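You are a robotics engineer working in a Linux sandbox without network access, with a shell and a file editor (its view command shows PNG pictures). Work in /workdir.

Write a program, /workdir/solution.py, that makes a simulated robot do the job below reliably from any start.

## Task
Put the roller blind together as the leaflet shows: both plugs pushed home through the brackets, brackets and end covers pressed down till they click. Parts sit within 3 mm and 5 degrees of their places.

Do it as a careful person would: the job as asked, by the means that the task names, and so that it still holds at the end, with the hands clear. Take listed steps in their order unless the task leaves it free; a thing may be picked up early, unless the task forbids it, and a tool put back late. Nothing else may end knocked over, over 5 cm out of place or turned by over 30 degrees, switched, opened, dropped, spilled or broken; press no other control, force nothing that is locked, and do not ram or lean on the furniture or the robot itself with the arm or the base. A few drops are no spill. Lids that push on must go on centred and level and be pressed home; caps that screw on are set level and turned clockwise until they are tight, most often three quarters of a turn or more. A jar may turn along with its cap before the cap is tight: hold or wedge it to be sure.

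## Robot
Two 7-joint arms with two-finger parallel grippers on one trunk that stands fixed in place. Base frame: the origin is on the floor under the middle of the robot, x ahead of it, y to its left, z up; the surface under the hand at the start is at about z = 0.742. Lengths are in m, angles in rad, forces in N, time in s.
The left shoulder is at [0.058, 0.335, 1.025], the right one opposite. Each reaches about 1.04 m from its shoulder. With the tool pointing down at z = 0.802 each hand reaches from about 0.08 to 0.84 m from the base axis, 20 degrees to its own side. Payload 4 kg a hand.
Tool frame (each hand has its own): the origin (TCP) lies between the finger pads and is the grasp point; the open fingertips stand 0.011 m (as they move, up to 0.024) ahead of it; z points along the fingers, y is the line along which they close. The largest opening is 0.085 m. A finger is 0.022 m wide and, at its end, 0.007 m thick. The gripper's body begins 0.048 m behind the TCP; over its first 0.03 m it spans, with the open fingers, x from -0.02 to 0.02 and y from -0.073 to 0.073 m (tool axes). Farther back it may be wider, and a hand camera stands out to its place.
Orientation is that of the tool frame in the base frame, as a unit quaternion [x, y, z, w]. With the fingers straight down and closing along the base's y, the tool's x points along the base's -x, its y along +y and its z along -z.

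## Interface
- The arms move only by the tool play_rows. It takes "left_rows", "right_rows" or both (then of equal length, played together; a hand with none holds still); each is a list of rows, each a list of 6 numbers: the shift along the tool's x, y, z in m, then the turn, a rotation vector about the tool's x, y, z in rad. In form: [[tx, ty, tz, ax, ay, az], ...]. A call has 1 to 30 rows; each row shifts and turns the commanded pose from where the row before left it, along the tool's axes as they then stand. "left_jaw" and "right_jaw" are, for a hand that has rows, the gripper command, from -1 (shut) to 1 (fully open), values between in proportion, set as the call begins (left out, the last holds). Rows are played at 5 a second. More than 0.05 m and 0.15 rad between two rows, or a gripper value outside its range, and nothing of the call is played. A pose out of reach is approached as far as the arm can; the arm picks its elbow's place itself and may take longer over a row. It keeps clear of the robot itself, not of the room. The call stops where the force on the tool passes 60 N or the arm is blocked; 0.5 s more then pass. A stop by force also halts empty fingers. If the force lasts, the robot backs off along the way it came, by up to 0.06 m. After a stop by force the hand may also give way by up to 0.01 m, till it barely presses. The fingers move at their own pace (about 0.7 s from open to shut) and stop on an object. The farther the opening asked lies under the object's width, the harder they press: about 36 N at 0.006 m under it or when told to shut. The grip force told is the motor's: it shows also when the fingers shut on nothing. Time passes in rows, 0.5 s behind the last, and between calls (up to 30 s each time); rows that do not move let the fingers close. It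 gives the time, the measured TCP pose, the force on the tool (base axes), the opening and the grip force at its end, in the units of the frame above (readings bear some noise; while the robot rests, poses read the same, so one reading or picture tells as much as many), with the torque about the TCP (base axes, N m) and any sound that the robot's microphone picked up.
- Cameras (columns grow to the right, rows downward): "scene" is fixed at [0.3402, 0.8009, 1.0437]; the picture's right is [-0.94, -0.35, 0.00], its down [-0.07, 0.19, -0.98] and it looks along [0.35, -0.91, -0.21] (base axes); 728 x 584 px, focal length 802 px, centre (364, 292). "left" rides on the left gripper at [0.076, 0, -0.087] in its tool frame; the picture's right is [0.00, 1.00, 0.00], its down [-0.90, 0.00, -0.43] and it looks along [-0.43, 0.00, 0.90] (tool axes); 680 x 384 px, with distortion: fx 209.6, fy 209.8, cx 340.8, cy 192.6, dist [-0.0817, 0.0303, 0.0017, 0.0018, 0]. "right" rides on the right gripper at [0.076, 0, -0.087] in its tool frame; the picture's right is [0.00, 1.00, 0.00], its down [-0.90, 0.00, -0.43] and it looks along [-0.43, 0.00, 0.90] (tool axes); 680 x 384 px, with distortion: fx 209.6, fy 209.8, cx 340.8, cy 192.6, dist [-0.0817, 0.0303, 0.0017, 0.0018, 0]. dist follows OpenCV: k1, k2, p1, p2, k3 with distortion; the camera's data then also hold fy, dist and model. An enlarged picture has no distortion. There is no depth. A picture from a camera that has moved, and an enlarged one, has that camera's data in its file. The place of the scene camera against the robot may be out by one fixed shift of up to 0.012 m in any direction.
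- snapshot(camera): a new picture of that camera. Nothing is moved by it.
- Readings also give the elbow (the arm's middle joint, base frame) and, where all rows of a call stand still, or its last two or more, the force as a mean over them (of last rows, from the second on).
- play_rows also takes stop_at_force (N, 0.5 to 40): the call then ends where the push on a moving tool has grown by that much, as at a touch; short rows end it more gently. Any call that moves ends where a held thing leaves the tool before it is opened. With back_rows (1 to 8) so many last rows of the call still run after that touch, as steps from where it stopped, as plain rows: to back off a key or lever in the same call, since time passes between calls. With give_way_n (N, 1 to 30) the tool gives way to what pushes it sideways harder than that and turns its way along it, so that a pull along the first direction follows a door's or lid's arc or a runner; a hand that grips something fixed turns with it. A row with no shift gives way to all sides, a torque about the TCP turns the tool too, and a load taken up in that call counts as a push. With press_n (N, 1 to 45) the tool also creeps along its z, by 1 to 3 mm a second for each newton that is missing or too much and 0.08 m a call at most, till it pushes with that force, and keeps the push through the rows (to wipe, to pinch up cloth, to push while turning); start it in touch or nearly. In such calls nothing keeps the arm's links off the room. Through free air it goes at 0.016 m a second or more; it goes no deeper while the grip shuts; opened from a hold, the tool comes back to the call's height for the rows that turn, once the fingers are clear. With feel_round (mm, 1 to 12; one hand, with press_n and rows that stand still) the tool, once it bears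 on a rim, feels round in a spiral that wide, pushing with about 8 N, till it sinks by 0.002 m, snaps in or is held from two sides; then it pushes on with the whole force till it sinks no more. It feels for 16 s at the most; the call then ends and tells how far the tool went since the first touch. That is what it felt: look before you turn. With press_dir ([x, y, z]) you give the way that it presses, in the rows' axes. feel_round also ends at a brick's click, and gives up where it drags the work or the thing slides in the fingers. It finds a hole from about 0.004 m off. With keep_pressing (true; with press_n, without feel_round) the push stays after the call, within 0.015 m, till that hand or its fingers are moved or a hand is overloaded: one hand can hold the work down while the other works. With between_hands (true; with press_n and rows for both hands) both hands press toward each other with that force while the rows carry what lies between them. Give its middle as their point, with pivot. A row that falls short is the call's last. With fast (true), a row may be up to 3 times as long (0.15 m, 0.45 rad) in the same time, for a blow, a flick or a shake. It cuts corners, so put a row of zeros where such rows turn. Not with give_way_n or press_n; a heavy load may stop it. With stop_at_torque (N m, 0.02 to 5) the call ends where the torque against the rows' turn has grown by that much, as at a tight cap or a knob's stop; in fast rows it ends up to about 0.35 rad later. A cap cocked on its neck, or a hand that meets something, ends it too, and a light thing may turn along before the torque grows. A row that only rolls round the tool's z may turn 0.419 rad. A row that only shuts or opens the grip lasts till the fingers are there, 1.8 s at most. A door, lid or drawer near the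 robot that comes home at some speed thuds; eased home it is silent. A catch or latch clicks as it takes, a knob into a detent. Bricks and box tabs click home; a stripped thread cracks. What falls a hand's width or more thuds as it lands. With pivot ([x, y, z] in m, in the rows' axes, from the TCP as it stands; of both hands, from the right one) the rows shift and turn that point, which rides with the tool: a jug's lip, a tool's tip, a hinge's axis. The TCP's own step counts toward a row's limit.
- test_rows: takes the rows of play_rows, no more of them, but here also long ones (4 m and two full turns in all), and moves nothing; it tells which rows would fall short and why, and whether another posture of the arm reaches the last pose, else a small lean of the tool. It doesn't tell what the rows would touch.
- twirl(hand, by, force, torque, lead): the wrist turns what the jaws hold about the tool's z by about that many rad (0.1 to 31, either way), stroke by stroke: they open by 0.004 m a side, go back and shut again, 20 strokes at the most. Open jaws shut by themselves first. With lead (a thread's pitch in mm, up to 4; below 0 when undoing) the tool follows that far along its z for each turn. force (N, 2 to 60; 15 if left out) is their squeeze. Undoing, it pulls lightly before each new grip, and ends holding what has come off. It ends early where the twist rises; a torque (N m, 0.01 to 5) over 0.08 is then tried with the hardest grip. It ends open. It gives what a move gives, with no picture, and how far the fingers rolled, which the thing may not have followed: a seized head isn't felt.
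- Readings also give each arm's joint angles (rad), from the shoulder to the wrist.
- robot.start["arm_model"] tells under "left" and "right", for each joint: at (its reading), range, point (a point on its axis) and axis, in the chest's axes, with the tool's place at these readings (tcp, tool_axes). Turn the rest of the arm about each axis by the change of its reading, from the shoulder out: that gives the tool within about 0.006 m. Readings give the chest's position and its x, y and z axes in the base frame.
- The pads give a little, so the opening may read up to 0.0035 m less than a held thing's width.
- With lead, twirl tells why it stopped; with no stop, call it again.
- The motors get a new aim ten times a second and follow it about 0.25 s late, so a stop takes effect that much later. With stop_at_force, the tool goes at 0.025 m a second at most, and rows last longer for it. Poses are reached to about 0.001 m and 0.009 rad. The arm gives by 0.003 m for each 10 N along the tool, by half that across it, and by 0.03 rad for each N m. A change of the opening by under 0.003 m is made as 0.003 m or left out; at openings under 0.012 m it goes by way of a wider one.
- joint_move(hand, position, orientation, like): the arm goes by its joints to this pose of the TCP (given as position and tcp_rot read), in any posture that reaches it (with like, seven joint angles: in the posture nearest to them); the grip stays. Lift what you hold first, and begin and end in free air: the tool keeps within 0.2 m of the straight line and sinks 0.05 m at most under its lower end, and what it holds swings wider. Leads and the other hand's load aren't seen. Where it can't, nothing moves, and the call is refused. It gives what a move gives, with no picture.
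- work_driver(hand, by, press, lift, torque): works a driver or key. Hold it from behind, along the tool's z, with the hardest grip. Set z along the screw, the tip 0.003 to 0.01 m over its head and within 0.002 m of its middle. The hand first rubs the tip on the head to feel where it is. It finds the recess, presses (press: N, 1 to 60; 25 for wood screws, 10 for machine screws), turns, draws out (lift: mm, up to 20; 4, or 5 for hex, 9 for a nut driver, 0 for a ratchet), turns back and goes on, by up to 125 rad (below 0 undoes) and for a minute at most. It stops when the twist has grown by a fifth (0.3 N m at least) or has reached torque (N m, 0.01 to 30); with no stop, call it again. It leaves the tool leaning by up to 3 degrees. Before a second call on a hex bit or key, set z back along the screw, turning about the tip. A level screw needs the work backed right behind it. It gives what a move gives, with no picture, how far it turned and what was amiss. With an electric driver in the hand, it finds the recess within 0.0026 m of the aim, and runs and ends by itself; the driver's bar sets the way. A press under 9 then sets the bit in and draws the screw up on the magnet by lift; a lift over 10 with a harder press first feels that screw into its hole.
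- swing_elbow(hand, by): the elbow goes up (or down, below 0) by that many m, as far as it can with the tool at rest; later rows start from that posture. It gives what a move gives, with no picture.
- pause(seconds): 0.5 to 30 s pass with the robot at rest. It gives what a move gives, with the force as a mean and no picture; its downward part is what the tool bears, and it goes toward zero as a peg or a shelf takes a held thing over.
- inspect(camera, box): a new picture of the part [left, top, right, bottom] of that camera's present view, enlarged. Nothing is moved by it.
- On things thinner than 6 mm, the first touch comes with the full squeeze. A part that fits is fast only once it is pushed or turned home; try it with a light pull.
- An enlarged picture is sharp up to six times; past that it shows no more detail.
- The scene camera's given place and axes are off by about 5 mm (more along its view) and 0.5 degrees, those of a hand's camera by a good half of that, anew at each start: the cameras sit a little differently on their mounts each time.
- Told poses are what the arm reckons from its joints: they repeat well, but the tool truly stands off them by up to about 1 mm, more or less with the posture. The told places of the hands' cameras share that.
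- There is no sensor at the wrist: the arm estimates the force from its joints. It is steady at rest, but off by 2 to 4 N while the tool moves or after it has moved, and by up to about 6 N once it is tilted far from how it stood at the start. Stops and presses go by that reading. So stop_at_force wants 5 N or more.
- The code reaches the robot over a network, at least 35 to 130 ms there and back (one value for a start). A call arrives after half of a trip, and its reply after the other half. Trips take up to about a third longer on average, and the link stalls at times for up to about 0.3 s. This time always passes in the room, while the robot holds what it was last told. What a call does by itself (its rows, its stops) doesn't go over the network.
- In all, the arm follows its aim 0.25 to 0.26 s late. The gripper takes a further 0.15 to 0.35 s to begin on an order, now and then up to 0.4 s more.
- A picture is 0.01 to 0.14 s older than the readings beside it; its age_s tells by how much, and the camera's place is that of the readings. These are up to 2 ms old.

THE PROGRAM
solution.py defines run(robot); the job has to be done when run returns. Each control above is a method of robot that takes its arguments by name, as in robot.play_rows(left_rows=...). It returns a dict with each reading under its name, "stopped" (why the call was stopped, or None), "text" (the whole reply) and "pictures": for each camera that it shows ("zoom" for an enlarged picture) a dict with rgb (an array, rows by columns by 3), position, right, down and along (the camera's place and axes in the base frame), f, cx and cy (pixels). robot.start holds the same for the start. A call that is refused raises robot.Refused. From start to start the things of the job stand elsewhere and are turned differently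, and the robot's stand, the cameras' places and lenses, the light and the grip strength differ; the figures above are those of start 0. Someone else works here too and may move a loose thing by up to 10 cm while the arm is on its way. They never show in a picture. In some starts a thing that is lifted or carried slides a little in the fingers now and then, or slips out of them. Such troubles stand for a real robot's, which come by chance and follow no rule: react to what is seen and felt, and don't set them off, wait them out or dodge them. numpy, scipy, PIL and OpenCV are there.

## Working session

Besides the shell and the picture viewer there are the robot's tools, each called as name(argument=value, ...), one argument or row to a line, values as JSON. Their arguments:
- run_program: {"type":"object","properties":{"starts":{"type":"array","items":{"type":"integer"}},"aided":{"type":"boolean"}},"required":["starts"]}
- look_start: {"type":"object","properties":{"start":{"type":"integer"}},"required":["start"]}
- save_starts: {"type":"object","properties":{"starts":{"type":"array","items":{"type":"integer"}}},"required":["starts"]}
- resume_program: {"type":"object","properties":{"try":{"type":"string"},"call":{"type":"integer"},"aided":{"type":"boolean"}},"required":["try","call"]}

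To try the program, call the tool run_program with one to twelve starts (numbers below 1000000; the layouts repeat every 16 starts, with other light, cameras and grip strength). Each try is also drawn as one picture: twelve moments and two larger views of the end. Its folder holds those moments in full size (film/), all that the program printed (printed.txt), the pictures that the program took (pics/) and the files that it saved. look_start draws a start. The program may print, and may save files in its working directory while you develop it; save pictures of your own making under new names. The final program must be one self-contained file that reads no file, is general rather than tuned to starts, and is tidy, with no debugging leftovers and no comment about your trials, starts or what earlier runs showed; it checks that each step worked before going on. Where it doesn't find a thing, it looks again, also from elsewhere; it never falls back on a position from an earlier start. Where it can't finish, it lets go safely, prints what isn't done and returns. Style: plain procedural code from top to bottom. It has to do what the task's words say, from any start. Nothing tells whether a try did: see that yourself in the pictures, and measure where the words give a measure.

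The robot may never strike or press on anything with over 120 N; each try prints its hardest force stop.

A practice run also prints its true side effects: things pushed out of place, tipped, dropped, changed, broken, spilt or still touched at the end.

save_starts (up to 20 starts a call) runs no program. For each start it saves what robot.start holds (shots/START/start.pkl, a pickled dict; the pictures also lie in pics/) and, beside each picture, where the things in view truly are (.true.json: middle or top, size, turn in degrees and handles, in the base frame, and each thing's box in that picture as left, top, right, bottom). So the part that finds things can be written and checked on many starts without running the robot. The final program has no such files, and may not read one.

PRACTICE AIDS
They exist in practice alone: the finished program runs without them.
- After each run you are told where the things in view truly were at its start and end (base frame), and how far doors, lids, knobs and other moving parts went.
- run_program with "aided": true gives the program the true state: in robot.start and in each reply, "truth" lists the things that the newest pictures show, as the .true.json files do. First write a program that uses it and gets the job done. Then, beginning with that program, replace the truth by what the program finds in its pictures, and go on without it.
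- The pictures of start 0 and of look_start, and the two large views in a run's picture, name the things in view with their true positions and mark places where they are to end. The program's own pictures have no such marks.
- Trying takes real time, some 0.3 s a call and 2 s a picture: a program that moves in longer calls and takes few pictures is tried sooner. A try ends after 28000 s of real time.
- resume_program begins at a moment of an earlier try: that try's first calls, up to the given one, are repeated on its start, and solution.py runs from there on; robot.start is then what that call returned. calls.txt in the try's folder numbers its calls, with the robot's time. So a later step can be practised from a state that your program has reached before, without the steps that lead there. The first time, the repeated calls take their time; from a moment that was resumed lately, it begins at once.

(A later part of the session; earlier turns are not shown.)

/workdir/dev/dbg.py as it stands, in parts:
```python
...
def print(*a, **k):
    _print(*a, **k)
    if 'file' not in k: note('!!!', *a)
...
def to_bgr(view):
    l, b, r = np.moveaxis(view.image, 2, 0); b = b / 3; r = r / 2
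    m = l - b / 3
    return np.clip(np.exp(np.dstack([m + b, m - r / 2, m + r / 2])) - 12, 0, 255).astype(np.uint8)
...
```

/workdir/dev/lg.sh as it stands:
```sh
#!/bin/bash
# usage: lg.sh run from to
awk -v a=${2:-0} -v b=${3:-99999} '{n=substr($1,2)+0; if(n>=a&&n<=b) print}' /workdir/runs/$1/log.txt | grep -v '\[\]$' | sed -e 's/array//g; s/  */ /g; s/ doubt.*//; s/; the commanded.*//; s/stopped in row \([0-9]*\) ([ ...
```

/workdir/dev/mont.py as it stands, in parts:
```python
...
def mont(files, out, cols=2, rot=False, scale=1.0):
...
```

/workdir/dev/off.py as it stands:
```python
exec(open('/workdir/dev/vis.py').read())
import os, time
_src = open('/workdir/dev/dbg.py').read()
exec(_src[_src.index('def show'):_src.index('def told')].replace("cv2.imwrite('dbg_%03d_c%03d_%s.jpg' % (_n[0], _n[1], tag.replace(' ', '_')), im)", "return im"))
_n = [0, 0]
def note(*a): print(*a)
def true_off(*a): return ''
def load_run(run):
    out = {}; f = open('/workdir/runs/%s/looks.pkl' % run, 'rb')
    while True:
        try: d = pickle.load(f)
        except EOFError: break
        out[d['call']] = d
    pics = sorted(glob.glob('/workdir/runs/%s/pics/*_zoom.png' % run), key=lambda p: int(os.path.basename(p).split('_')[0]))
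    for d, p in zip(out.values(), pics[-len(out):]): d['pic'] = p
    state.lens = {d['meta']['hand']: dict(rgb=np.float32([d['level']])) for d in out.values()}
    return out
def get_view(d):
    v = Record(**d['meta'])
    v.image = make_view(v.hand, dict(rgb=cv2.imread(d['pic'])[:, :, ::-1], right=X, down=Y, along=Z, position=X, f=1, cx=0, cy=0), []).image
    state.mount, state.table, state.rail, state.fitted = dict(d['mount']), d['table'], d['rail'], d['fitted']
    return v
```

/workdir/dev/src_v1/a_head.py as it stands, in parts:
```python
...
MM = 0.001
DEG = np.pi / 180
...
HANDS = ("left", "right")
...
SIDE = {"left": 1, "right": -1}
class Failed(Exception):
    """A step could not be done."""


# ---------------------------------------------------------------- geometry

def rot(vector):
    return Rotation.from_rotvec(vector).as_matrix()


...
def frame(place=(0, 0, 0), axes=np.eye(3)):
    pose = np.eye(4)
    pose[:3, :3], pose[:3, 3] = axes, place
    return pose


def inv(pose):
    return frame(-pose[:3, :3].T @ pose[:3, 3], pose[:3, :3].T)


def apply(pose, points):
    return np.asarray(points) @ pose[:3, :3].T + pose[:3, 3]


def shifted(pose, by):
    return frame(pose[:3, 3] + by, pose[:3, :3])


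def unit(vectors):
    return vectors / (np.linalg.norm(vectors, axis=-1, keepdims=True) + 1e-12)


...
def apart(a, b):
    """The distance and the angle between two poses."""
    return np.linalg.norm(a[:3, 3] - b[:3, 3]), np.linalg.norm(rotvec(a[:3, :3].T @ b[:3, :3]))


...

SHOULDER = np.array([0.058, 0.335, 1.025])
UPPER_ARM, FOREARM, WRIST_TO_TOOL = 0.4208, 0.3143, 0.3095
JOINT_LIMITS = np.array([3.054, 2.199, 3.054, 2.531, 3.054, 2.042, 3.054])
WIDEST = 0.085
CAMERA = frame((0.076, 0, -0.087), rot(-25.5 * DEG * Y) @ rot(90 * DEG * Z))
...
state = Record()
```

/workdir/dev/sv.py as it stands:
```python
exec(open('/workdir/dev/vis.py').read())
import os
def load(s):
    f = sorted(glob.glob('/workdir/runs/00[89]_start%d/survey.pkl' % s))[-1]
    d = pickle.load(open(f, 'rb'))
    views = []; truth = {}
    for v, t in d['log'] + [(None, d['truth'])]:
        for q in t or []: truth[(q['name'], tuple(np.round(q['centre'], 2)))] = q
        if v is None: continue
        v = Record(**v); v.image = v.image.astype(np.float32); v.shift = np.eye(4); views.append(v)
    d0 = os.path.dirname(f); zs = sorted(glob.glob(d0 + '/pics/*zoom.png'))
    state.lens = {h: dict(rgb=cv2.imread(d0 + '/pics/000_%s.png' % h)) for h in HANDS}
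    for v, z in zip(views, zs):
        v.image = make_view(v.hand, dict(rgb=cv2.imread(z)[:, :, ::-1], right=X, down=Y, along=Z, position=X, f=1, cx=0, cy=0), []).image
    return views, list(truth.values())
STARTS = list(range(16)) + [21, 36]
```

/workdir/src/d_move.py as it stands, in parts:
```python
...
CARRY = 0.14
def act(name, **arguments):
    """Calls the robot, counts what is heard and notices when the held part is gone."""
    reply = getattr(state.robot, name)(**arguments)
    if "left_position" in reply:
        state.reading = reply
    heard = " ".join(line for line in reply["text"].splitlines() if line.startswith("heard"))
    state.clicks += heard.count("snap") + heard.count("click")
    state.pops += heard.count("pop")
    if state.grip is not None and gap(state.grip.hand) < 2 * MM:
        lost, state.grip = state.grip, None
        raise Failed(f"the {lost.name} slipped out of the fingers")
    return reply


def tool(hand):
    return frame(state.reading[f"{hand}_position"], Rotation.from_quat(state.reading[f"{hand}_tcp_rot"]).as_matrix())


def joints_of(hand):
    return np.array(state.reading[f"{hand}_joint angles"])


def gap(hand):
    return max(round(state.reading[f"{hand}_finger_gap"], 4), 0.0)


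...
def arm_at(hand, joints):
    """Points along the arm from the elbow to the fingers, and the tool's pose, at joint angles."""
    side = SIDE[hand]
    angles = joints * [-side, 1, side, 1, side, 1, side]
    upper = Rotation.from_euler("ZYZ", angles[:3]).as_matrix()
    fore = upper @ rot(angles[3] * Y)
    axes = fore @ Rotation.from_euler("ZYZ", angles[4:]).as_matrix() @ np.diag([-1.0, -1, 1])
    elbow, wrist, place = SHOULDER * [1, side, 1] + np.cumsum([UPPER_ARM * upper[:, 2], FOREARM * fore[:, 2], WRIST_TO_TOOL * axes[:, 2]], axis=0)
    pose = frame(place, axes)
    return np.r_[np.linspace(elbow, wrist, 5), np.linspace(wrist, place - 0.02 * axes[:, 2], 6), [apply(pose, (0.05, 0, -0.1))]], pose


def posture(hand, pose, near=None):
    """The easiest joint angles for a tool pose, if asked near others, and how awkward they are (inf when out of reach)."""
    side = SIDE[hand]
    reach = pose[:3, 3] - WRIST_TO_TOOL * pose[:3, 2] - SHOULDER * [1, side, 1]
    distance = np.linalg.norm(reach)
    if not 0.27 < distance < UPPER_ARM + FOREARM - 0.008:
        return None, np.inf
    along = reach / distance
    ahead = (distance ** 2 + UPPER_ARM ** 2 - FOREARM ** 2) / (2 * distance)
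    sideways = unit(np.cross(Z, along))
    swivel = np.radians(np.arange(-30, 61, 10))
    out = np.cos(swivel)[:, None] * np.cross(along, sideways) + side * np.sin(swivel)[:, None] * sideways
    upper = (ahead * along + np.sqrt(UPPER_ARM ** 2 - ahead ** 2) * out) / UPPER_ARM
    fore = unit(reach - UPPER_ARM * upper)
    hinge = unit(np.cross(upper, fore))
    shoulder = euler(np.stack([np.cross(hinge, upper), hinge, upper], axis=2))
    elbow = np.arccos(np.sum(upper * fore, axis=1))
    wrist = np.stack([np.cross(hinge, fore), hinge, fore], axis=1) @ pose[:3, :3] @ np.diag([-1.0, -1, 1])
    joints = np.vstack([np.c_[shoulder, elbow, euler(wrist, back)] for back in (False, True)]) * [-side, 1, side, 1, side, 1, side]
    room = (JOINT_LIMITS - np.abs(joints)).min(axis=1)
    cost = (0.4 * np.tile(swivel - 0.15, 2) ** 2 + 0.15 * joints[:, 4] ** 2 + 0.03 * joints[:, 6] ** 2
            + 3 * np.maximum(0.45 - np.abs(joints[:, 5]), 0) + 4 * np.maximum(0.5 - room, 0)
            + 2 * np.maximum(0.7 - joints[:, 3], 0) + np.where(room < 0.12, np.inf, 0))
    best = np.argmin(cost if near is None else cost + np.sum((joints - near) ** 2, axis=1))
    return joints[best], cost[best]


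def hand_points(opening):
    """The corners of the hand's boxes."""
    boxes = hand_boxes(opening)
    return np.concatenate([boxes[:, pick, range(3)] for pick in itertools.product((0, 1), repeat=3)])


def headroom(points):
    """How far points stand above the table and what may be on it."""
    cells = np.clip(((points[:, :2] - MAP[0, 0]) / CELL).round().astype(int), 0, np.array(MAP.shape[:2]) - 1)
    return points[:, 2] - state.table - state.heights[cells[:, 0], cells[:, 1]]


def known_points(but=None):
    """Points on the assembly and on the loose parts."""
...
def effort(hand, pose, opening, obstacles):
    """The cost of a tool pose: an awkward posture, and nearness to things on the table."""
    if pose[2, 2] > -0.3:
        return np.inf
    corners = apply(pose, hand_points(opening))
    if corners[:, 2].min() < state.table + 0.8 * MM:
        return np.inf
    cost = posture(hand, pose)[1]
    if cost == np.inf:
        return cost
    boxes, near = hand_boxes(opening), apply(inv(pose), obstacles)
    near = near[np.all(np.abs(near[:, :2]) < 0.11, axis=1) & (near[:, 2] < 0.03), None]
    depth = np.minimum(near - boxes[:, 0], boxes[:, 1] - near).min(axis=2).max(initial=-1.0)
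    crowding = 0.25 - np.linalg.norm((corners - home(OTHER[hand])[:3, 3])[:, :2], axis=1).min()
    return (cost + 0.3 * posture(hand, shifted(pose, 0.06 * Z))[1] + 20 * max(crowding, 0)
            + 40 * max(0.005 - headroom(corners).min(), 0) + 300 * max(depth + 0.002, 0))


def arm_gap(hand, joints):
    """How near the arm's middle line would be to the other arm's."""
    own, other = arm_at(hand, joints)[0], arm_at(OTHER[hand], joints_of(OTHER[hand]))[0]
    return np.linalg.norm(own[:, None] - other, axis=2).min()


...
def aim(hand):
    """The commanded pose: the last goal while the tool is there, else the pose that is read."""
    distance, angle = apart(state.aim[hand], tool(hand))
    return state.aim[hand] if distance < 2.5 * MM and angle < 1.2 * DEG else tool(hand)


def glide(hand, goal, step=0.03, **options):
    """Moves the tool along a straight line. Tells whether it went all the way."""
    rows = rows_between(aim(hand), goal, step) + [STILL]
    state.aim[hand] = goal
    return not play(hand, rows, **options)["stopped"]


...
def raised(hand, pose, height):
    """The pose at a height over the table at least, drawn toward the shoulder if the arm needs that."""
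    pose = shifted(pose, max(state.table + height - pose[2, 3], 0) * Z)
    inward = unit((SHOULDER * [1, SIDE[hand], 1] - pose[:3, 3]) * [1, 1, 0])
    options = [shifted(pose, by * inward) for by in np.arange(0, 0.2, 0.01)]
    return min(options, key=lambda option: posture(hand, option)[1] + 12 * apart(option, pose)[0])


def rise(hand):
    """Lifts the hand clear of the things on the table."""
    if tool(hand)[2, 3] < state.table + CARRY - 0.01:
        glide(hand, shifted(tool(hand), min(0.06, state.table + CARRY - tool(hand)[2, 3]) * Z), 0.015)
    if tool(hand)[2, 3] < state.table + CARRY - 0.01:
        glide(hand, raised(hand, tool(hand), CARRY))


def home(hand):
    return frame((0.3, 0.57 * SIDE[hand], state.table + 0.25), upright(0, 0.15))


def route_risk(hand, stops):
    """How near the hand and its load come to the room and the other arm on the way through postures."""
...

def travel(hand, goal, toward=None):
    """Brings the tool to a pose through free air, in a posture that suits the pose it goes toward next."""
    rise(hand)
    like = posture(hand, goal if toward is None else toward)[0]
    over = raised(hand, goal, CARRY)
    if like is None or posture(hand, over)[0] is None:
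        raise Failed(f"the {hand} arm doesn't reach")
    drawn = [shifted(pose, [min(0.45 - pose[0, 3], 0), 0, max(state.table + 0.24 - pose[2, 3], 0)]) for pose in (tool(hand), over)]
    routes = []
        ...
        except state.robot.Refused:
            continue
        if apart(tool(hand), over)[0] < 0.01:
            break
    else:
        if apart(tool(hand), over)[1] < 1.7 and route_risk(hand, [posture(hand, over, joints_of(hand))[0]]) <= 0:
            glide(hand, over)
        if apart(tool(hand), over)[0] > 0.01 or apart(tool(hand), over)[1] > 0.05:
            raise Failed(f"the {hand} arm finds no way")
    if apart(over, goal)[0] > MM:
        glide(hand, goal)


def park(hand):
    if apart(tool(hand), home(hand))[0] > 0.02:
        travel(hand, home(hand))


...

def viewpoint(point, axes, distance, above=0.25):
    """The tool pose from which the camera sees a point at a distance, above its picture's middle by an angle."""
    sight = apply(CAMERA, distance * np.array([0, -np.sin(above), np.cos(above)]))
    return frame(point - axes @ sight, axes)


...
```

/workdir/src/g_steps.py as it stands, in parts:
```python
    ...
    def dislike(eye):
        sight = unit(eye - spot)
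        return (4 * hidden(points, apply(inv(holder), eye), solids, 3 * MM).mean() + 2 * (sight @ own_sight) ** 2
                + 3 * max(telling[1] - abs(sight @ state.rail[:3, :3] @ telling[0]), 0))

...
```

```bash
cd /workdir && W=230 dev/lg.sh 025_start24 0 75 | head -30; W=230 dev/lg.sh 025_start24 116 133; echo; W=230 dev/lg.sh 025_start16 0 47;  W=230 dev/lg.sh 025_start20 0 47
```

```text
[12 31s] rail [(0.76, ([0.45, 0.21])), (0.59, ([0.33, 0.2 ])), (0.49, ([0.31, 0.26])), (0.76, ([0.32, 0.57])), (0.59, ([0.45, 0.17])), (0.37, ([0.27, 0.63]))]
[23 68s] calibrated left 5 0.38 [368.1 567.8 914.7] [-177.9 0. -0. ] [-2.4 5.7 0.4] [ 0.1 -0.1 -0.3]
[23 68s] !!! Trying again: the rail is not where it was
[36 96s] rail [(0.71, ([0.45, 0.21])), (0.59, ([0.45, 0.24])), (0.51, ([0.33, 0.19])), (0.63, ([0.71, 0.25])), (0.54, ([0.45, 0.17])), (0.51, ([0.34, 0.13]))]
[50 135s] calibrated left 5 0.94 [448. 206.1 756.1] [-92.7 -0. 0. ] [0.9 1.9 1.9] [-0.1 -0.2 0.2]
[67 193s] calibrated right 5 0.94 [447.5 205.6 756.5] [-92.8 0. 0. ] [ 1.3 -0.8 -1.4] [-0.1 -0.3 0.4]
[67 193s] bracket [(0.85, 0.61, 0, ([0.54, 0.26])), (0.69, 0.37, 0, ([0.56, 0.31])), (0.59, 0.23, 0, ([0.71, 0.41])), (0.51, 0.18, 0, ([0.7, 0.2]))]
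[67 193s] roller [(0.93, 0.77, 0, ([0.33, 0.17])), (0.55, 0.21, 0, ([0.45, 0.24])), (0.53, 0.19, 0, ([0.45, 0.21]))]
[67 193s] spring plug [(0.71, 0.48, 0, ([0.43, 0.51]))]
[67 193s] idle plug [(0.86, 0.67, 0, ([ 0.55, -0.05]))]
[67 193s] cover [(0.91, 0.77, 0, ([0.56, 0.17])), (0.88, 0.69, 0, ([ 0.45, -0.13])), (0.62, 0.29, 2, ([ 0.54, -0.32])), (0.71, 0.25, 2, ([ 0.54, -0.28]))]
[71 236s] refind bracket left 0.59 [-1.4 0.2 0. ][-0. -0.3 1.2] true[-0.7 0.6 6.6]
[73 238s] refind bracket left 0.89 [ 0.2 -0.6 0. ][0.2 0. 0. ] true[0.2 0.3 5.8]
[73 238s] plan bracket left 10 cost 0.12 pick 0.06 None
[116 316s] fit 0.79 0.88 rail [ 0.5 -0.8 0.2][-0. -0. 0.2] ERR rail [-0.1 1.2 1.4] part [-0.5 -0.3 0.7] tilt 0
[116 316s] off seat [-0.1 0.2 -0.2][0.7 0.1 0.1] clicks 1
[116 316s] CHECKPOINT ('bracket', -1)
[116 316s] !!! Trying again: no bracket is to be seen
[128 345s] rail [(0.77, ([0.45, 0.2 ])), (0.77, ([0.45, 0.21])), (0.51, ([0.5 , 0.64])), (0.38, ([0.33, 0.21])), (0.52, ([0.44, 0.64])), (0.44, ([0.32, 0.65]))]
[128 345s] bracket [(0.73, 0.47, 0, ([0.56, 0.31])), (0.71, 0.33, 1, ([ 0.48, -0.39])), (0.5, 0.15, 0, ([ 0.46, -0.21]))]
[132 374s] refind bracket left 0.86 [-0.3 -0.2 -0. ][ 0.1 0.1 -0.1] true[0.3 0.3 5.9]
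[132 374s] plan bracket left 15 cost 0.28 pick 0.18 None

[12 32s] rail [(0.76, ([0.64, 0.04])), (0.62, ([ 0.84, -0.02])), (0.57, ([ 0.64, -0.02])), (0.51, ([ 0.64, -0.07])), (0.64, ([0.64, 0.07])), (0.46, ([0.38, 0.08]))]
[28 74s] calibrated left 5 0.94 [645. 35.3 755.2] [-90.4 0. 0. ] [ 1.5 -0.3 -0.7] [0. 0. 0.]
[44 113s] calibrated right 5 0.93 [646.1 36.1 753.6] [-90.5 0. 0. ] [-1.7 0.8 -3.9] [ 0.2 -0.2 0.5]
[44 113s] bracket [(0.82, 0.6, 0, ([0.75, 0.17])), (0.84, 0.53, 0, ([0.74, 0.22])), (0.43, 0.17, 0, ([ 0.68, -0.36])), (0.47, 0.17, 2, ([ 0.68, -0.38]))]
[44 113s] roller [(0.93, 0.79, 0, ([0.5 , 0.07])), (0.63, 0.29, 0, ([0.51, 0.12])), (0.65, 0.26, 0, ([0.65, 0.06])), (0.52, 0.16, 0, ([0.65, 0. ]))]
[44 113s] spring plug [(0.75, 0.54, 0, ([0.69, 0.34])), (0.49, 0.17, 0, ([ 0.49, -0.36]))]
[44 113s] idle plug [(0.83, 0.67, 0, ([ 0.65, -0.24]))]
[44 113s] cover [(0.9, 0.79, 0, ([0.74, 0.05])), (0.85, 0.6, 0, ([ 0.73, -0.16]))]
[47 150s] refind bracket left 0.83 [0.3 0.2 0.3][0. 0.2 0.2] true[-1. -1.1 5.3]
[47 150s] plan bracket left 11 cost 0.37 pick 0.18 None
[12 32s] rail [(0.76, ([0.53, 0.1 ])), (0.62, ([0.53, 0.14])), (0.58, ([0.53, 0.19])), (0.58, ([0.53, 0.05])), (0.5, ([0.53, 0. ])), (0.35, ([0.32, 0.08]))]
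[30 74s] calibrated left 5 0.94 [528.7 99.7 744.6] [-89.6 0. 0. ] [ 2.2 2.2 -3.3] [-0.1 0.1 0.5]
[46 126s] calibrated right 5 0.96 [528.3 100.4 746.1] [-89.9 0. 0. ] [-0.7 1.7 -0.3] [ 0.1 -0.1 0.1]
[46 126s] bracket [(0.84, 0.6, 0, ([0.64, 0.17])), (0.85, 0.58, 0, ([0.64, 0.12])), (0.66, 0.25, 0, ([ 0.52, -0.31])), (0.66, 0.19, 0, ([0.75, 0.06]))]
[46 126s] roller [(0.96, 0.85, 0, ([0.33, 0.07])), (0.52, 0.18, 0, ([0.54, 0.14])), (0.49, 0.15, 0, ([0.54, 0.19]))]
[46 126s] spring plug [(0.73, 0.5, 0, ([0.54, 0.36]))]
[46 126s] idle plug [(0.85, 0.68, 0, ([ 0.4, -0.1]))]
[46 126s] cover [(0.91, 0.81, 0, ([0.64, 0.03])), (0.94, 0.79, 0, ([ 0.62, -0.19])), (0.61, 0.27, 3, ([ 0.61, -0.39])), (0.55, 0.18, 2, ([ 0.52, -0.3 ]))]
```

```bash
cd /workdir && grep -h -B3 'slipped' runs/*/log.txt | cut -c1-260 | head -40; sed -n 170,182p runs/025_start20/calls.txt | cut -c1-150
```

```text
[178 383s] down [ 0.2  0.1 -0.3][-0.1 -0.   0. ] F [0.1 0.2 0.9] gap 56.4
[179 385s] grip [-0.   0.2  0.2][-0.1 -0.   0. ] F [ 0.8 -0.6  1.1] gap 38.0
[181 388s]   * play_rows stopped in row 5 (left hand): the held thing left the tool; the commanded pose is now the measured one
[182 389s] !!! spring plug: the spring plug slipped out of the fingers
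--
[204 460s] down [ 0.4  0.2 -0.3][-0.2  0.2 -0. ] F [-1.2 -1.3  1.2] gap 56.4
[205 461s] grip [ 0.5 -0.2  0. ][0.  0.1 0. ] F [ 0.  -0.6  1.2] gap 38.9
[208 466s]   * play_rows stopped in row 2 (left hand): the held thing left the tool; the commanded pose is now the measured one
[208 466s] !!! spring plug: the spring plug slipped out of the fingers
--
[178 383s] down [-0.2  0.2 -0.3][-0.1  0.1 -0.1] F [-0.6 -0.3  1.3] gap 56.4
[179 385s] grip [-0.1  0.3  0.1][-0.1  0.1 -0.1] F [-0.7  0.   1.4] gap 38.9
[181 388s]   * play_rows stopped in row 5 (left hand): the held thing left the tool; the commanded pose is now the measured one
[182 389s] !!! spring plug: the spring plug slipped out of the fingers
--
[204 463s] down [-1.   0.4 -0.6][-0.1 -0.2 -0.2] F [-1.  -0.5  1.7] gap 56.4
[205 465s] grip [-0.3  0.3 -0.3][-0.1 -0.2 -0.2] F [-1.5 -0.5  0.8] gap 38.9
[208 470s]   * play_rows stopped in row 2 (left hand): the held thing left the tool; the commanded pose is now the measured one
[208 470s] !!! spring plug: the spring plug slipped out of the fingers
--
[135 294s] down [-0.2  0.1 -0. ][ 0.  -0.  -0.2] F [ 0.2 -0.3  1.7] gap 66.3
[136 296s] grip [-0.2  0.2  0.3][ 0.  -0.  -0.2] F [ 0.  -0.3  1.6] gap 43.7
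[138 298s]   * play_rows stopped in row 5 (right hand): the held thing left the tool; the commanded pose is now the measured one
[139 299s] !!! roller: the roller slipped out of the fingers
--
[160 372s] down [0.1 0.  0.2][-0.1 -0.   0.3] F [ 0.1 -0.5  0.8] gap 66.0
[161 374s] grip [0.1 0.2 0.5][-0.2 -0.  -0. ] F [ 0.6 -0.7  0.6] gap 43.7
[163 377s]   * play_rows stopped in row 5 (right hand): the held thing left the tool; the commanded pose is now the measured one
[164 378s] !!! roller: the roller slipped out of the fingers
--
[284 654s] down [-0.2  0.6 -0.4][-0.2 -0.1 -0.1] F [-0.4 -0.1  0.3] gap 56.1
[285 656s] grip [-0.3  0.6 -0. ][-0.2 -0.1 -0.1] F [-0.1  0.3  0.2] gap 38.1
[289 667s]   * joint_move heard: thud stopped (right hand): the held thing left the tool; the commanded pose is now the measured one
[291 681s] !!! idle plug: the idle plug slipped out of the fingers
--
[369 881s] down [ 0.7 -0.1  0.4][ 0.   0.1 -0. ] F [ 0.4 -0.6  1. ] gap 70.1
[370 883s] grip [ 0.7 -0.2  0.7][ 0.   0.1 -0. ] F [ 0.4 -0.7  1. ] gap 51.2
[372 886s]   * play_rows stopped in row 6 (left hand): the held thing left the tool; the commanded pose is now the measured one
[373 887s] !!! cover: the cover slipped out of the fingers
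--
170 409.0 s joint_move
171 410.2 s play_rows
172 410.3 s inspect
173 411.4 s play_rows
174 414.0 s play_rows
175 415.9 s play_rows
176 417.5 s play_rows
177 419.1 s play_rows
178 420.2 s play_rows
179 426.5 s joint_move
180 428.3 s play_rows
181 429.5 s play_rows
182 437.2 s joint_move
```

```bash
cd /workdir && cat > dev/t10.py <<'EOF'
exec(open('/workdir/dev/off.py').read())
R = load_run('025_start20')
calls = [c for c in R if 179 < c <= 193]
print(calls)
views = [get_view(R[c]) for c in calls]
print([(t['name'], t['centre'], t['tilt']) for c in calls for t in R[c]['truth'] if 'spring' in t['name']][:1])
mont([to_bgr(v) for v in views], '/tmp/m.jpg', 2)
EOF
python3 dev/t10.py
```

```text
[184, 185, 188, 189, 192, 193]
[('spring plug', [0.564, 0.344, 0.767], 90)]
```

View /tmp/m.jpg

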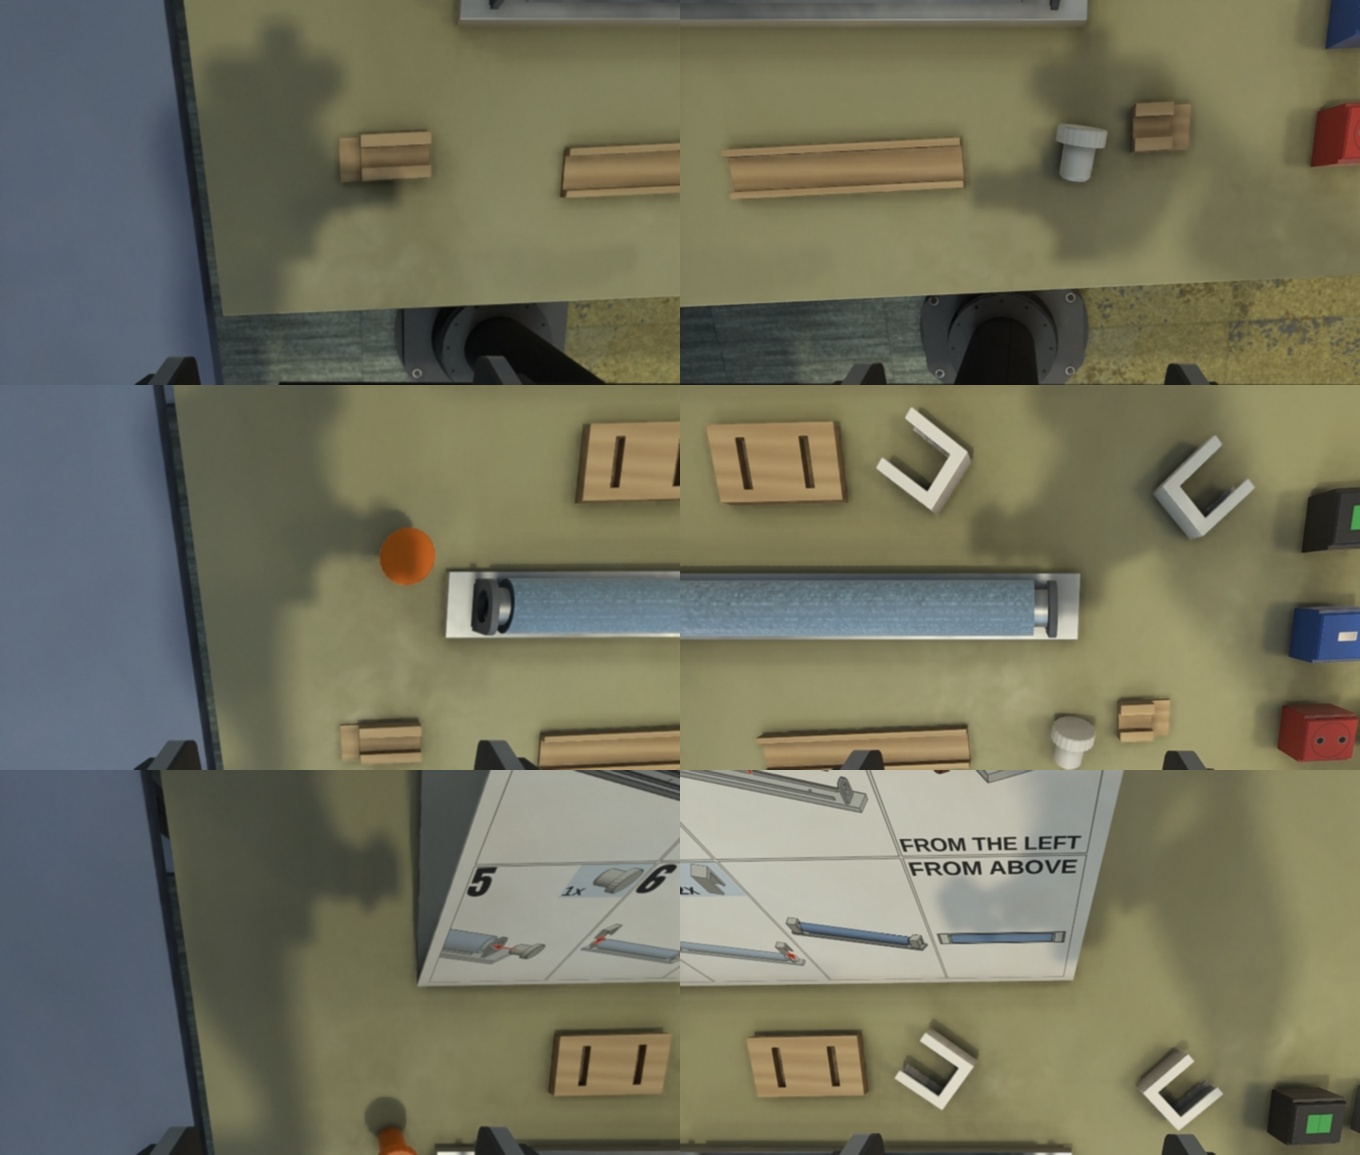

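```bash
cd /workdir && cat dev/lay.py dev/t6.py dev/t7.py | cut -c1-220; cat > dev/t10.py <<'EOF'
exec(open('/workdir/dev/off.py').read())
R = load_run('025_start16')
calls = [c for c in R if c <= 12]
views = [get_view(R[c]) for c in calls]
k = pickle.load(open('runs/025_start16/state_5.pkl','rb'))
room = cv2.resize(np.clip(k['room'][::-1, ::-1] * 3000 + (k['room'][::-1, ::-1] > 0) * 60, 0, 255).astype(np.uint8), (680, 384))
mont([to_bgr(v) for v in views[:4]] + [cv2.cvtColor(room, cv2.COLOR_GRAY2BGR)], '/tmp/m.jpg', 2)
EOF
python3 dev/t10.py
```

```text
import json, glob, numpy as np, cv2
def things(s):
    out={}
    for f in sorted(glob.glob('/workdir/shots/%d/pics/*.true.json'%s)):
        d=json.load(open(f))
        for t in (d if isinstance(d,list) else d.get('things',d)):
            out[(t['name'],tuple(t['centre']))]=t
    return list(out.values())
if __name__=='__main__':
    import sys; sys.path.insert(0,'/workdir/dev')
    from mont import mont
    ims=[]
    for s in range(16):
        im=np.full((380,480,3),255,np.uint8)
        P=lambda p:(int(260-p[1]*400),int(440-p[0]*400))
        for t in things(s):
            c=np.array(t['centre'][:2]); a=np.radians(t['yaw']); R=np.array([[np.cos(a),-np.sin(a)],[np.sin(a),np.cos(a)]])
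            sz=t['size'][:2]
            if t['name']=='end cover' and t['tilt']>45: sz=[.051,.051]
            pts=[P(c+R@(np.array(k)*sz/2)) for k in [(1,1),(1,-1),(-1,-1),(-1,1)]]
            col={'spring plug':(0,140,255),'idle plug':(255,0,255),'end cover':(0,160,0),'blind roller':(255,0,0),'blind rail':(0,0,0),'blind bracket':(0,0,255)}.get(t['name'],(150,150,150))
            cv2.polylines(im,[np.array(pts)],True,col,1,cv2.LINE_AA)
            if 'plug' in t['name'] and 'rest' not in t['name']: cv2.line(im,P(c),P(c+R@[.05,0]),col,1)
            if t['name']=='end cover': cv2.putText(im,str(t['tilt']),P(c),0,.35,col)
        for y in (.335,-.335): cv2.circle(im,P((.058,y)),int(.72*400),(200,200,0),1)
        cv2.putText(im,str(s),(5,20),0,.7,(0,0,0)); cv2.rectangle(im,(0,0),(479,379),(0,0,0))
        ims.append(im)
    mont(ims,'/workdir/dev/m.png',4)
exec(open('/workdir/dev/sv.py').read())
import time
gt=pickle.load(open('/workdir/dev/gt.pkl','rb'))
names={'rail':'blind rail','bracket':'blind bracket','roller':'blind roller','cover':'end cover'}
state.table_colour={}
def report(name,res,P,k):
    f=res[0][0].form; mid=(f.points.max(0)+f.points.min(0))/2
    rows=[]
    for b,sc in res: b.cc=colour_contrast(k,b,views)
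    for b,sc in sorted(res,key=lambda r:-r[0].share*r[0].cc):
        c=apply(b.pose,mid)
        if any(np.linalg.norm(c-r[0])<.025 for r in rows): continue
        rows.append((c,b.share,b.cc,sc,np.linalg.norm(P-c,axis=1).min()<.013))
    n=2 if name in('bracket','cover') else 1
    good=[r for r in rows if r[4]]; bad=[r for r in rows if not r[4]]
    return '%s %s|%s'%(name[:4]+('' if len(good)==n else ' MISSING'),','.join('%.0f*%.0f'%(100*r[1],100*r[2]) for r in good),','.join('%.0f*%.0f%s'%(100*r[1],100*r[2],r[0][:2] if name=='bracket' else '') for r in bad[:1]
for s in map(int,sys.argv[1:]):
    views,truth=load(s); state.mount = {h: np.eye(4) for h in HANDS}
    T=[t for t in truth if t['name']=='blind rail'][0]
    state.table=0.742; t0=time.time()
    for v in views: add_edge_maps(v)
    map_table(views)
    k=KINDS['rail']
    c=candidates(k,k.rests[0],views,4,False)
    res=[(fit([body(RAIL,p,[.02,.02,.015,.001,.001,.1])],views,12*MM),sc) for p,sc in c]
    line=[report('rail',res,np.array([T['centre']]),k)]
    state.mount=gt[s]['mount']; state.table=gt[s]['table']
    for v in views: v.shift=np.eye(4)
    map_table(views)
    rail=gt[s]['poses']['rail'][0][0]; q=np.abs(apply(inv(rail),np.dstack([MAP,MAP[...,0]*0+state.table])))
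    for name,k in list(KINDS.items())[1:]:
      res=[]
      for way in k.rests[:2 if name=='cover' else 1]:
        for v in views: v.shift=np.eye(4)
        c=candidates(k,way,views,10 if name in('bracket','cover') else 5,k.radius<.1)
        res+=[(fit([body(way.form,p,np.array(ON_TABLE)*[1,1,2,1,1,1])],views,(4 if k.radius<.1 else 10)*MM),sc) for p,sc in c]
      line.append(report(name,res,np.array([t['centre'] for t in truth if t['name']==names.get(name,name)]),k))
    print(s,'%.0fs'%(time.time()-t0),'  '.join(line),flush=True)
exec(open('/workdir/dev/sv.py').read())
names={'rail':'blind rail','bracket':'blind bracket','roller':'blind roller','cover':'end cover'}
out={}
for s in STARTS:
    views,truth=load(s); state.mount = {h: np.eye(4) for h in HANDS}
    T=[t for t in truth if t['name']=='blind rail'][0]
    state.table=T['foot_top_z'][0]
    for v in views: add_edge_maps(v)
    b=fit([body(RAIL,frame(np.array(T['centre'])+.003*Z,rot(T['yaw']*DEG*Z)),[.001,.001,.001,.001,.001,.01])],views,6*MM,HANDS)
    map_table(views); G={}
    for name,k in KINDS.items():
        for t in truth:
            if t['name']!=names.get(name,name): continue
            if name=='cover':
                rest=k.rests[0][0] if t['tilt']>45 else k.rests[1][0]
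                ps=[resting(rest,t['centre'],t['yaw']*DEG+j*np.pi/2) for j in range(4)]
            else: ps=[resting(k.rests[0][0],t['centre'],t['yaw']*DEG)]
            r=max((fit([body(k.form,p,np.array(ON_TABLE)*[.3,.3,2,1,1,.3])],views,2.5*MM) for p in ps),key=lambda b:b.share)
            G.setdefault(name,[]).append(r)
    out[s]=dict(mount=dict(state.mount),table=state.table,poses={n:[(r.pose,r.share) for r in g] for n,g in G.items()})
    line=''
    for hand in HANDS:
        vs=[v for v in views if v.hand==hand]
        for v in vs: v.shift=np.eye(4)
        pts=np.c_[MAP[state.room>.01],np.full((state.room>.01).sum(),state.table)]
        tc=[]
        for v in vs:
            w=pixels(v,apply(inv(camera_of(v)),pts)); tc.append(sample(v.image,w[in_picture(v,w,3)]))
        line='%2d %s table %s'%(s,hand[0],np.median(np.vstack(tc),0))
        for name,g in G.items():
            c=[]
            for r in g:
                for v in vs:
                    e=outline(KINDS[name].form,r.pose,v,v.hiders)
                    if len(e.index)<20: continue
                    f=KINDS[name].form; inner=f.points[e.index]-1.5*MM*unit(f.first+f.second)[e.index]
                    c.append(sample(v.image,pixels(v,apply(inv(camera_of(v))@r.pose,inner))))
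            if c: line+=' %s %s'%(name[:4],np.median(np.vstack(c),0))
        print(line.replace('  ',' ').replace('[ ','['))
    print('      shares',{n[:4]:[round(float(r.share),2) for r in g] for n,g in G.items()})
pickle.dump(out,open('/workdir/dev/gt.pkl','wb'))
```

View /tmp/m.jpg

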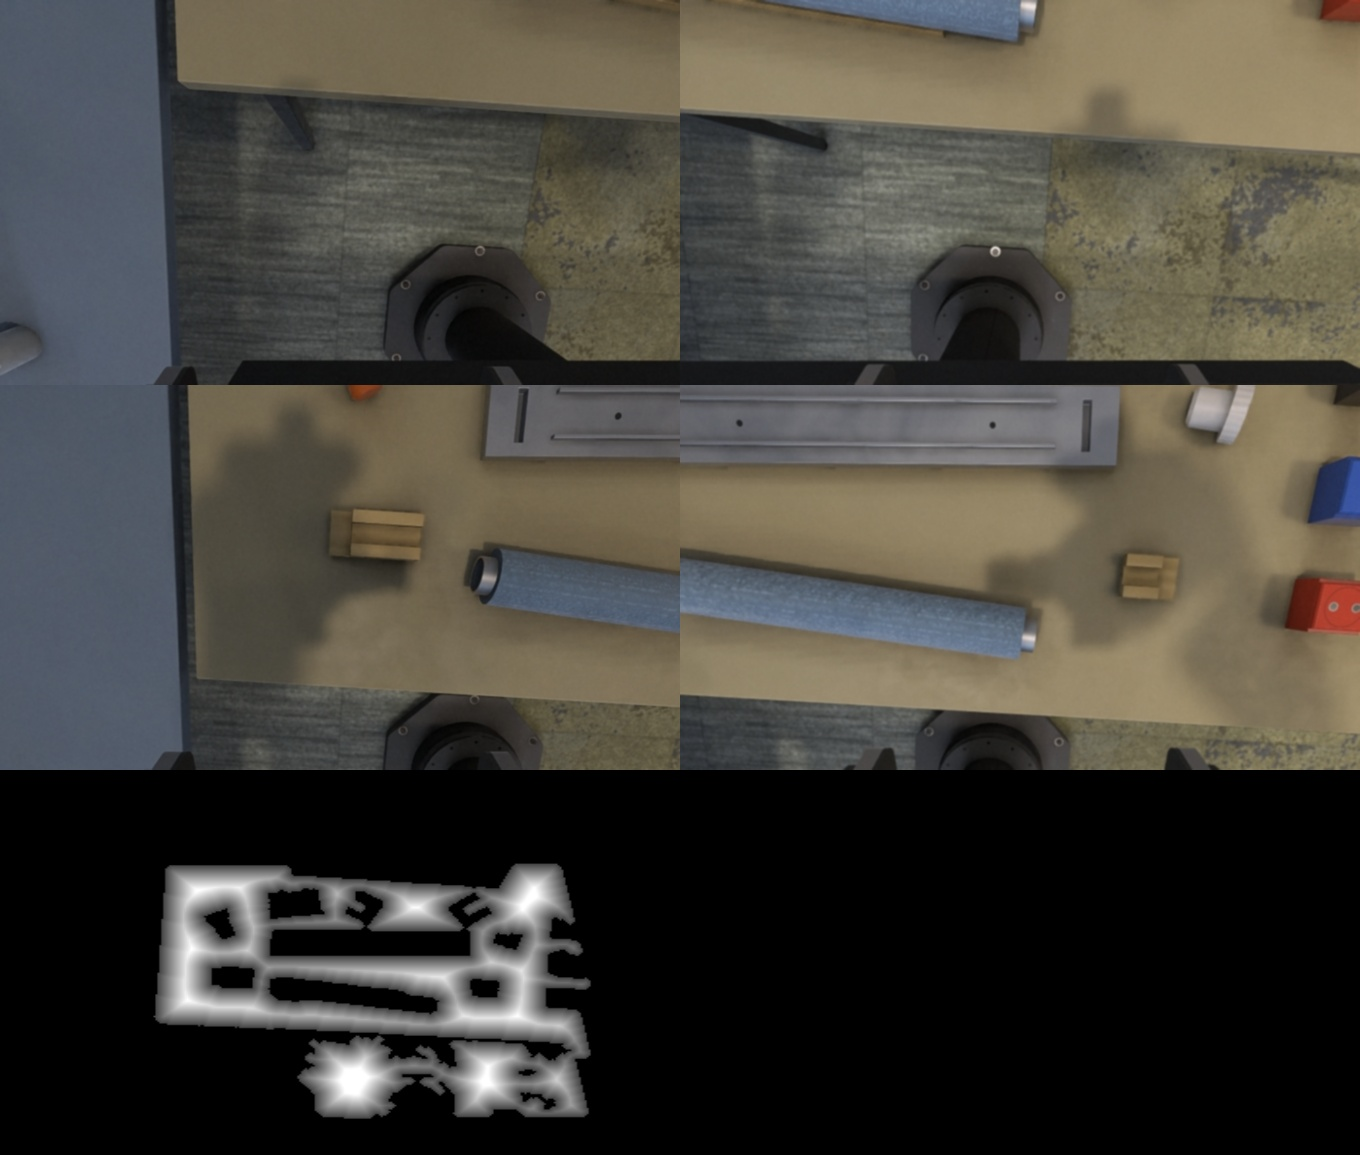

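```bash
cd /workdir && grep -h ' refind ' runs/01[5-9]*/log.txt runs/02*/log.txt | sed -E 's/.* refind ([a-z ]+) (left|right) ([0-9.]+).*/\1 \3/' | sort | awk '{k=$1; v[k]=v[k]" "$NF} END{for(k in v) print k, v[k]}'; cat dev/sv.py; cat dev/t8.py | cut -c1-200
```

```text
roller  0.56 0.94 0.94 0.95 0.95 0.95 0.95 0.98 0.99 0.99 0.99 0.99 0.99
idle  0.28 0.30 0.37 0.66 0.76 0.76 0.78 0.79 0.79 0.80 0.81 0.82 0.83 0.86 0.87 0.87 0.87
spring  0.19 0.27 0.30 0.32 0.75 0.78 0.79 0.84 0.85 0.85 0.88 0.89 0.89 0.89 0.89 0.90
bracket  0.16 0.30 0.59 0.59 0.76 0.77 0.77 0.79 0.83 0.84 0.84 0.85 0.86 0.86 0.87 0.87 0.87 0.89 0.90 0.91 0.91 0.91 0.91 0.92
cover  0.19 0.25 0.28 0.29 0.29 0.30 0.31 0.34 0.36 0.38 0.41 0.45 0.45 0.70 0.75 0.76 0.82 0.82 0.82 0.83 0.84 0.84 0.84 0.84 0.84 0.85 0.85 0.86 0.86 0.86 0.86 0.86 0.86 0.87 0.87 0.87 0.90 0.90 0.90 0.91 0.92 0.92 0.92 0.92 0.93 0.93 0.93 0.93 0.93 0.94 0.94 0.94 0.94 0.94 0.94 0.95 0.95 0.95 0.96
exec(open('/workdir/dev/vis.py').read())
import os
def load(s):
    f = sorted(glob.glob('/workdir/runs/00[89]_start%d/survey.pkl' % s))[-1]
    d = pickle.load(open(f, 'rb'))
    views = []; truth = {}
    for v, t in d['log'] + [(None, d['truth'])]:
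        for q in t or []: truth[(q['name'], tuple(np.round(q['centre'], 2)))] = q
        if v is None: continue
        v = Record(**v); v.image = v.image.astype(np.float32); v.shift = np.eye(4); views.append(v)
    d0 = os.path.dirname(f); zs = sorted(glob.glob(d0 + '/pics/*zoom.png'))
    state.lens = {h: dict(rgb=cv2.imread(d0 + '/pics/000_%s.png' % h)) for h in HANDS}
    for v, z in zip(views, zs):
        v.image = make_view(v.hand, dict(rgb=cv2.imread(z)[:, :, ::-1], right=X, down=Y, along=Z, position=X, f=1, cx=0, cy=0), []).image
    return views, list(truth.values())
STARTS = list(range(16)) + [21, 36]
exec(open('/workdir/dev/sv.py').read())
gt=pickle.load(open('/workdir/dev/gt.pkl','rb')); state.table_colour={}
ims=[]
for s,name in [(2,'bracket'),(4,'bracket'),(11,'bracket'),(14,'bracket'),(21,'bracket'),(21,'spring plug')]:
    views,truth=load(s); state.mount=gt[s]['mount']; state.table=gt[s]['table']
    for v in views: add_edge_maps(v)
    map_table(views); k=KINDS[name]
    ps=[p for p,_ in gt[s]['poses'][name]]
    c=np.mean([p[:3,3] for p in ps],0)+.02*Z
    vs=sorted(views,key=lambda v:np.abs((pixels(v,apply(inv(camera_of(v)),c))-[340,192])/[340,192]).max())[:2]
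    for v in vs:
        w=pixels(v,apply(inv(camera_of(v)),c)).astype(int); x=int(np.clip(w[0]-80,0,520)); y=int(np.clip(w[1]-60,0,265))
        a=to_bgr(v); m=np.dstack([coloured(k,v)*255]*3).astype(np.uint8); d=draw(v,[(k.form,p) for p in ps])
        ims+= [i[y:y+120,x:x+160] for i in (a,m,d)]
mont(ims,'/workdir/dev/m.png',6,scale=2)
```

```bash
cd /workdir && cp -r src dev/src_v2 && python3 - <<'EOF'
import re
def sub(path, old, new):
    s = open(path).read(); assert s.count(old) == 1, (path, old, s.count(old)); open(path, 'w').write(s.replace(old, new))
p = 'src/d_move.py'
sub(p, '''        lost, state.grip = state.grip, None
        raise''', '''        lost, state.grip = state.grip, None
        state.last_seen[lost.name] = tool(lost.hand)[:3, 3]
        raise''')
sub(p, '"""Points along the arm from the elbow to the fingers,', '"""Points along the arm from the shoulder to the fingers,')
sub(p, '''    elbow, wrist, place = SHOULDER * [1, side, 1] + np.cumsum([UPPER_ARM * upper[:, 2], FOREARM * fore[:, 2], WRIST_TO_TOOL * axes[:, 2]], axis=0)
    pose = frame(place, axes)
    return np.r_[np.linspace(elbow, wrist, 5), np.linspace(wrist, place - 0.02 * axes[:, 2], 6), [apply(pose, (0.05, 0, -0.1))]], pose
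''', '''    chain = np.cumsum([SHOULDERS[hand], UPPER_ARM * upper[:, 2], FOREARM * fore[:, 2], WRIST_TO_TOOL * axes[:, 2]], axis=0)
    pose = frame(chain[-1], axes)
    return np.vstack([*np.linspace(chain[:-1], chain[1:] - 0.02 * axes[:, 2], 6), apply(pose, (0.05, 0, -0.1))]), pose
''')
sub(p, '''    reach = pose[:3, 3] - WRIST_TO_TOOL * pose[:3, 2] - SHOULDER * [1, side, 1]
''', '''    reach = pose[:3, 3] - WRIST_TO_TOOL * pose[:3, 2] - SHOULDERS[hand]
''')
sub(p, '''            + 2 * np.maximum(0.7 - joints[:, 3], 0) + np.where''', '''            + 2 * np.maximum(0.7 - joints[:, 3], 0) + 40 * max(TRUNK_CLEARANCE - reach[0], 0) + np.where''')
sub(p, '''    """The cost of a tool pose: an awkward posture, and nearness to things on the table."""''',
 '''    """The cost of a tool pose: an awkward posture, nearness to things on the table, and earlier mishaps there."""''')
sub(p, '''    return (cost + 0.3 * posture(hand, shifted(pose, 0.06 * Z))[1] + 20 * max(crowding, 0)
''', '''    mishaps = sum(np.linalg.norm((other - pose)[:2, 3]) < 0.03 and apart(other, pose)[1] < 0.3 for other in state.mishaps[hand])
    return (cost + 0.3 * posture(hand, shifted(pose, 0.06 * Z))[1] + 20 * max(crowding, 0) + 1.2 * mishaps
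''')
sub(p, "unit((SHOULDER * [1, SIDE[hand], 1] - pose[:3, 3])", "unit((SHOULDERS[hand] - pose[:3, 3])")
s = open(p).read()
a, b = s.index('def travel('), s.index('def park(')
s = s[:a] + '''def swing(hand, pose, joints, splits=2):
    """Goes to a posture by the joints, in halves where the robot refuses the whole way. Tells whether it arrived."""
    try:
        state.aim[hand] = pose
        act("joint_move", hand=hand, position=pose[:3, 3].tolist(), like=joints.tolist(),
            orientation=Rotation.from_matrix(pose[:3, :3]).as_quat().tolist())
    except state.robot.Refused:
        midway = (joints_of(hand) + joints) / 2
        return splits > 0 and swing(hand, arm_at(hand, midway)[1], midway, splits - 1) and swing(hand, pose, joints, splits - 1)
    return apart(tool(hand), pose)[0] < 0.01


def travel(hand, goal, toward=None):
    """Brings the tool to a pose through free air, in a posture that suits the pose it goes toward next."""
    rise(hand)
    like = posture(hand, goal if toward is None else toward)[0]
    over = raised(hand, goal, CARRY)
    drawn = [shifted(pose, [min(0.45 - pose[0, 3], 0), 0, max(state.table + 0.24 - pose[2, 3], 0)]) for pose in (tool(hand), over)]
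    routes = []
    for extra, poses in enumerate([[over], [drawn[0], over], [drawn[1], over], [*drawn, over], [home(hand), over]]):
        stops = [posture(hand, pose, joints_of(hand) if pose is drawn[0] else like) for pose in poses]
        if all(cost < np.inf for _, cost in stops):
            stops, costs = zip(*stops)
            routes.append((route_risk(hand, list(stops)) + 0.002 * (extra + sum(costs)), list(zip(poses, stops))))
    if not routes:
        raise Failed(f"the {hand} arm doesn't reach")
    note_route(hand, routes)
    if not all(swing(hand, *stop) for stop in min(routes, key=lambda route: route[0])[1]):
        if apart(tool(hand), over)[1] < 1.7 and route_risk(hand, [posture(hand, over, joints_of(hand))[0]]) <= 0:
            glide(hand, over)
        if apart(tool(hand), over)[0] > 0.01 or apart(tool(hand), over)[1] > 0.05:
            state.mishaps[hand].append(goal)
            raise Failed(f"the {hand} arm finds no way")
    if apart(over, goal)[0] > MM and not any(glide(hand, goal, 0.005, stop_at_force=10) for _ in range(2)):
        raise Failed(f"the {hand} hand met something on its way down")


''' + s[b:]
a = s.index('def viewpoint(')
s = s[:a] + '''def viewpoint(hand, point, axes, distance):
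    """The tool pose from which the camera sees a point at a distance, with the axes leaning outward if the arm needs that."""
    sight = apply(CAMERA, distance * unit(np.array([0, -0.255, 1])))
    outward = unit(np.cross(point - SHOULDERS[hand], Z))
    poses = {lean: frame(point, rot(lean * outward) @ axes) @ frame(-sight) for lean in (0, 0.15, 0.3, 0.45)}
    return poses[min(poses, key=lambda lean: posture(hand, poses[lean])[1] + 3 * lean)]


def best_viewpoint(hand, point, distance, dislike):
    """The best tool pose to see a point from. dislike gives the cost of seeing it from a place."""
    obstacles, best, best_cost = known_points(), None, np.inf
    sights = [rot(azimuth * DEG * Z) @ rot((90 + elevation) * DEG * Y) for azimuth in range(0, 360, 20) for elevation in (30, 45, 60, 75)]
    options = sorted(((dislike(point - distance * axes[:, 2]), axes) for axes in sights), key=lambda option: option[0])
    for base, axes in options:
        if base >= best_cost:
            break
        for roll, aside in itertools.product(range(0, 360, 30), (0, -0.5, 0.5)):
            camera = frame(point - distance * axes[:, 2], axes @ rot(roll * DEG * Z) @ rot(aside * Y - 0.2 * X))
            pose = camera @ inv(CAMERA)
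            cost = base + 0.3 * abs(aside) + 30 * max(state.table + 0.1 - pose[2, 3], 0)
            cost += effort(hand, pose, gap(hand), obstacles) if cost < best_cost else np.inf
            if cost < best_cost:
                cost += 40 * max(0.2 - arm_gap(hand, posture(hand, pose)[0]), 0)
                cost += 40 * max(0.04 - headroom(apply(pose, hand_points(gap(hand)))).min(), 0)
            if cost < best_cost:
                best, best_cost = pose, cost
    if best is None:
        raise Failed(f"the {hand} camera finds no place to look from")
    note_view(hand, best, best_cost)
    return best


def go_to_see(hand, point, distance, dislike):
    """Brings a hand's camera to see a point, from another place if the arm can't get to the best one."""
    try:
        travel(hand, best_viewpoint(hand, point, distance, dislike))
    except NoWay:
        travel(hand, best_viewpoint(hand, point, distance, dislike))
'''
s = s.replace('''raise Failed(f"the {hand} arm finds no way")''', '''raise NoWay(f"the {hand} arm finds no way")''')
open(p, 'w').write(s)
p = 'src/a_head.py'
sub(p, '''    """A step could not be done."""
''', '''    """A step could not be done."""


class NoWay(Failed):
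    """An arm could not get to a pose."""
''')
sub(p, '''SHOULDER = np.array([0.058, 0.335, 1.025])
UPPER_ARM, FOREARM, WRIST_TO_TOOL = 0.4208, 0.3143, 0.3095
''', '''SHOULDERS = {hand: np.array([0.058, 0.335 * SIDE[hand], 1.025]) for hand in HANDS}
UPPER_ARM, FOREARM, WRIST_TO_TOOL, TRUNK_CLEARANCE = 0.4208, 0.3143, 0.3095, 0.11
''')
EOF
grep -n "SHOULDER\b\|viewpoint(" src/*.py
```

```text
src/d_move.py:274:def viewpoint(hand, point, axes, distance):
src/d_move.py:282:def best_viewpoint(hand, point, distance, dislike):
src/d_move.py:309:        travel(hand, best_viewpoint(hand, point, distance, dislike))
src/d_move.py:311:        travel(hand, best_viewpoint(hand, point, distance, dislike))
src/e_find.py:162:    travel(hand, viewpoint(apply(state.rail, (-side * 0.08, 0, 0)), upright(0, 0.15), 0.33))
src/e_find.py:166:        pose = viewpoint(end, upright(yaw, lean, toward), 0.21)
src/e_find.py:199:            travel(hand, viewpoint(np.array([x, y, state.table]) + aside, upright(0, 0.2), 0.36))
src/f_handle.py:79:        hand = min(HANDS, key=lambda hand: np.linalg.norm(place - apply(shifted(SAME, 0.1 * Y), SHOULDER * [1, SIDE[hand], 1])))
```

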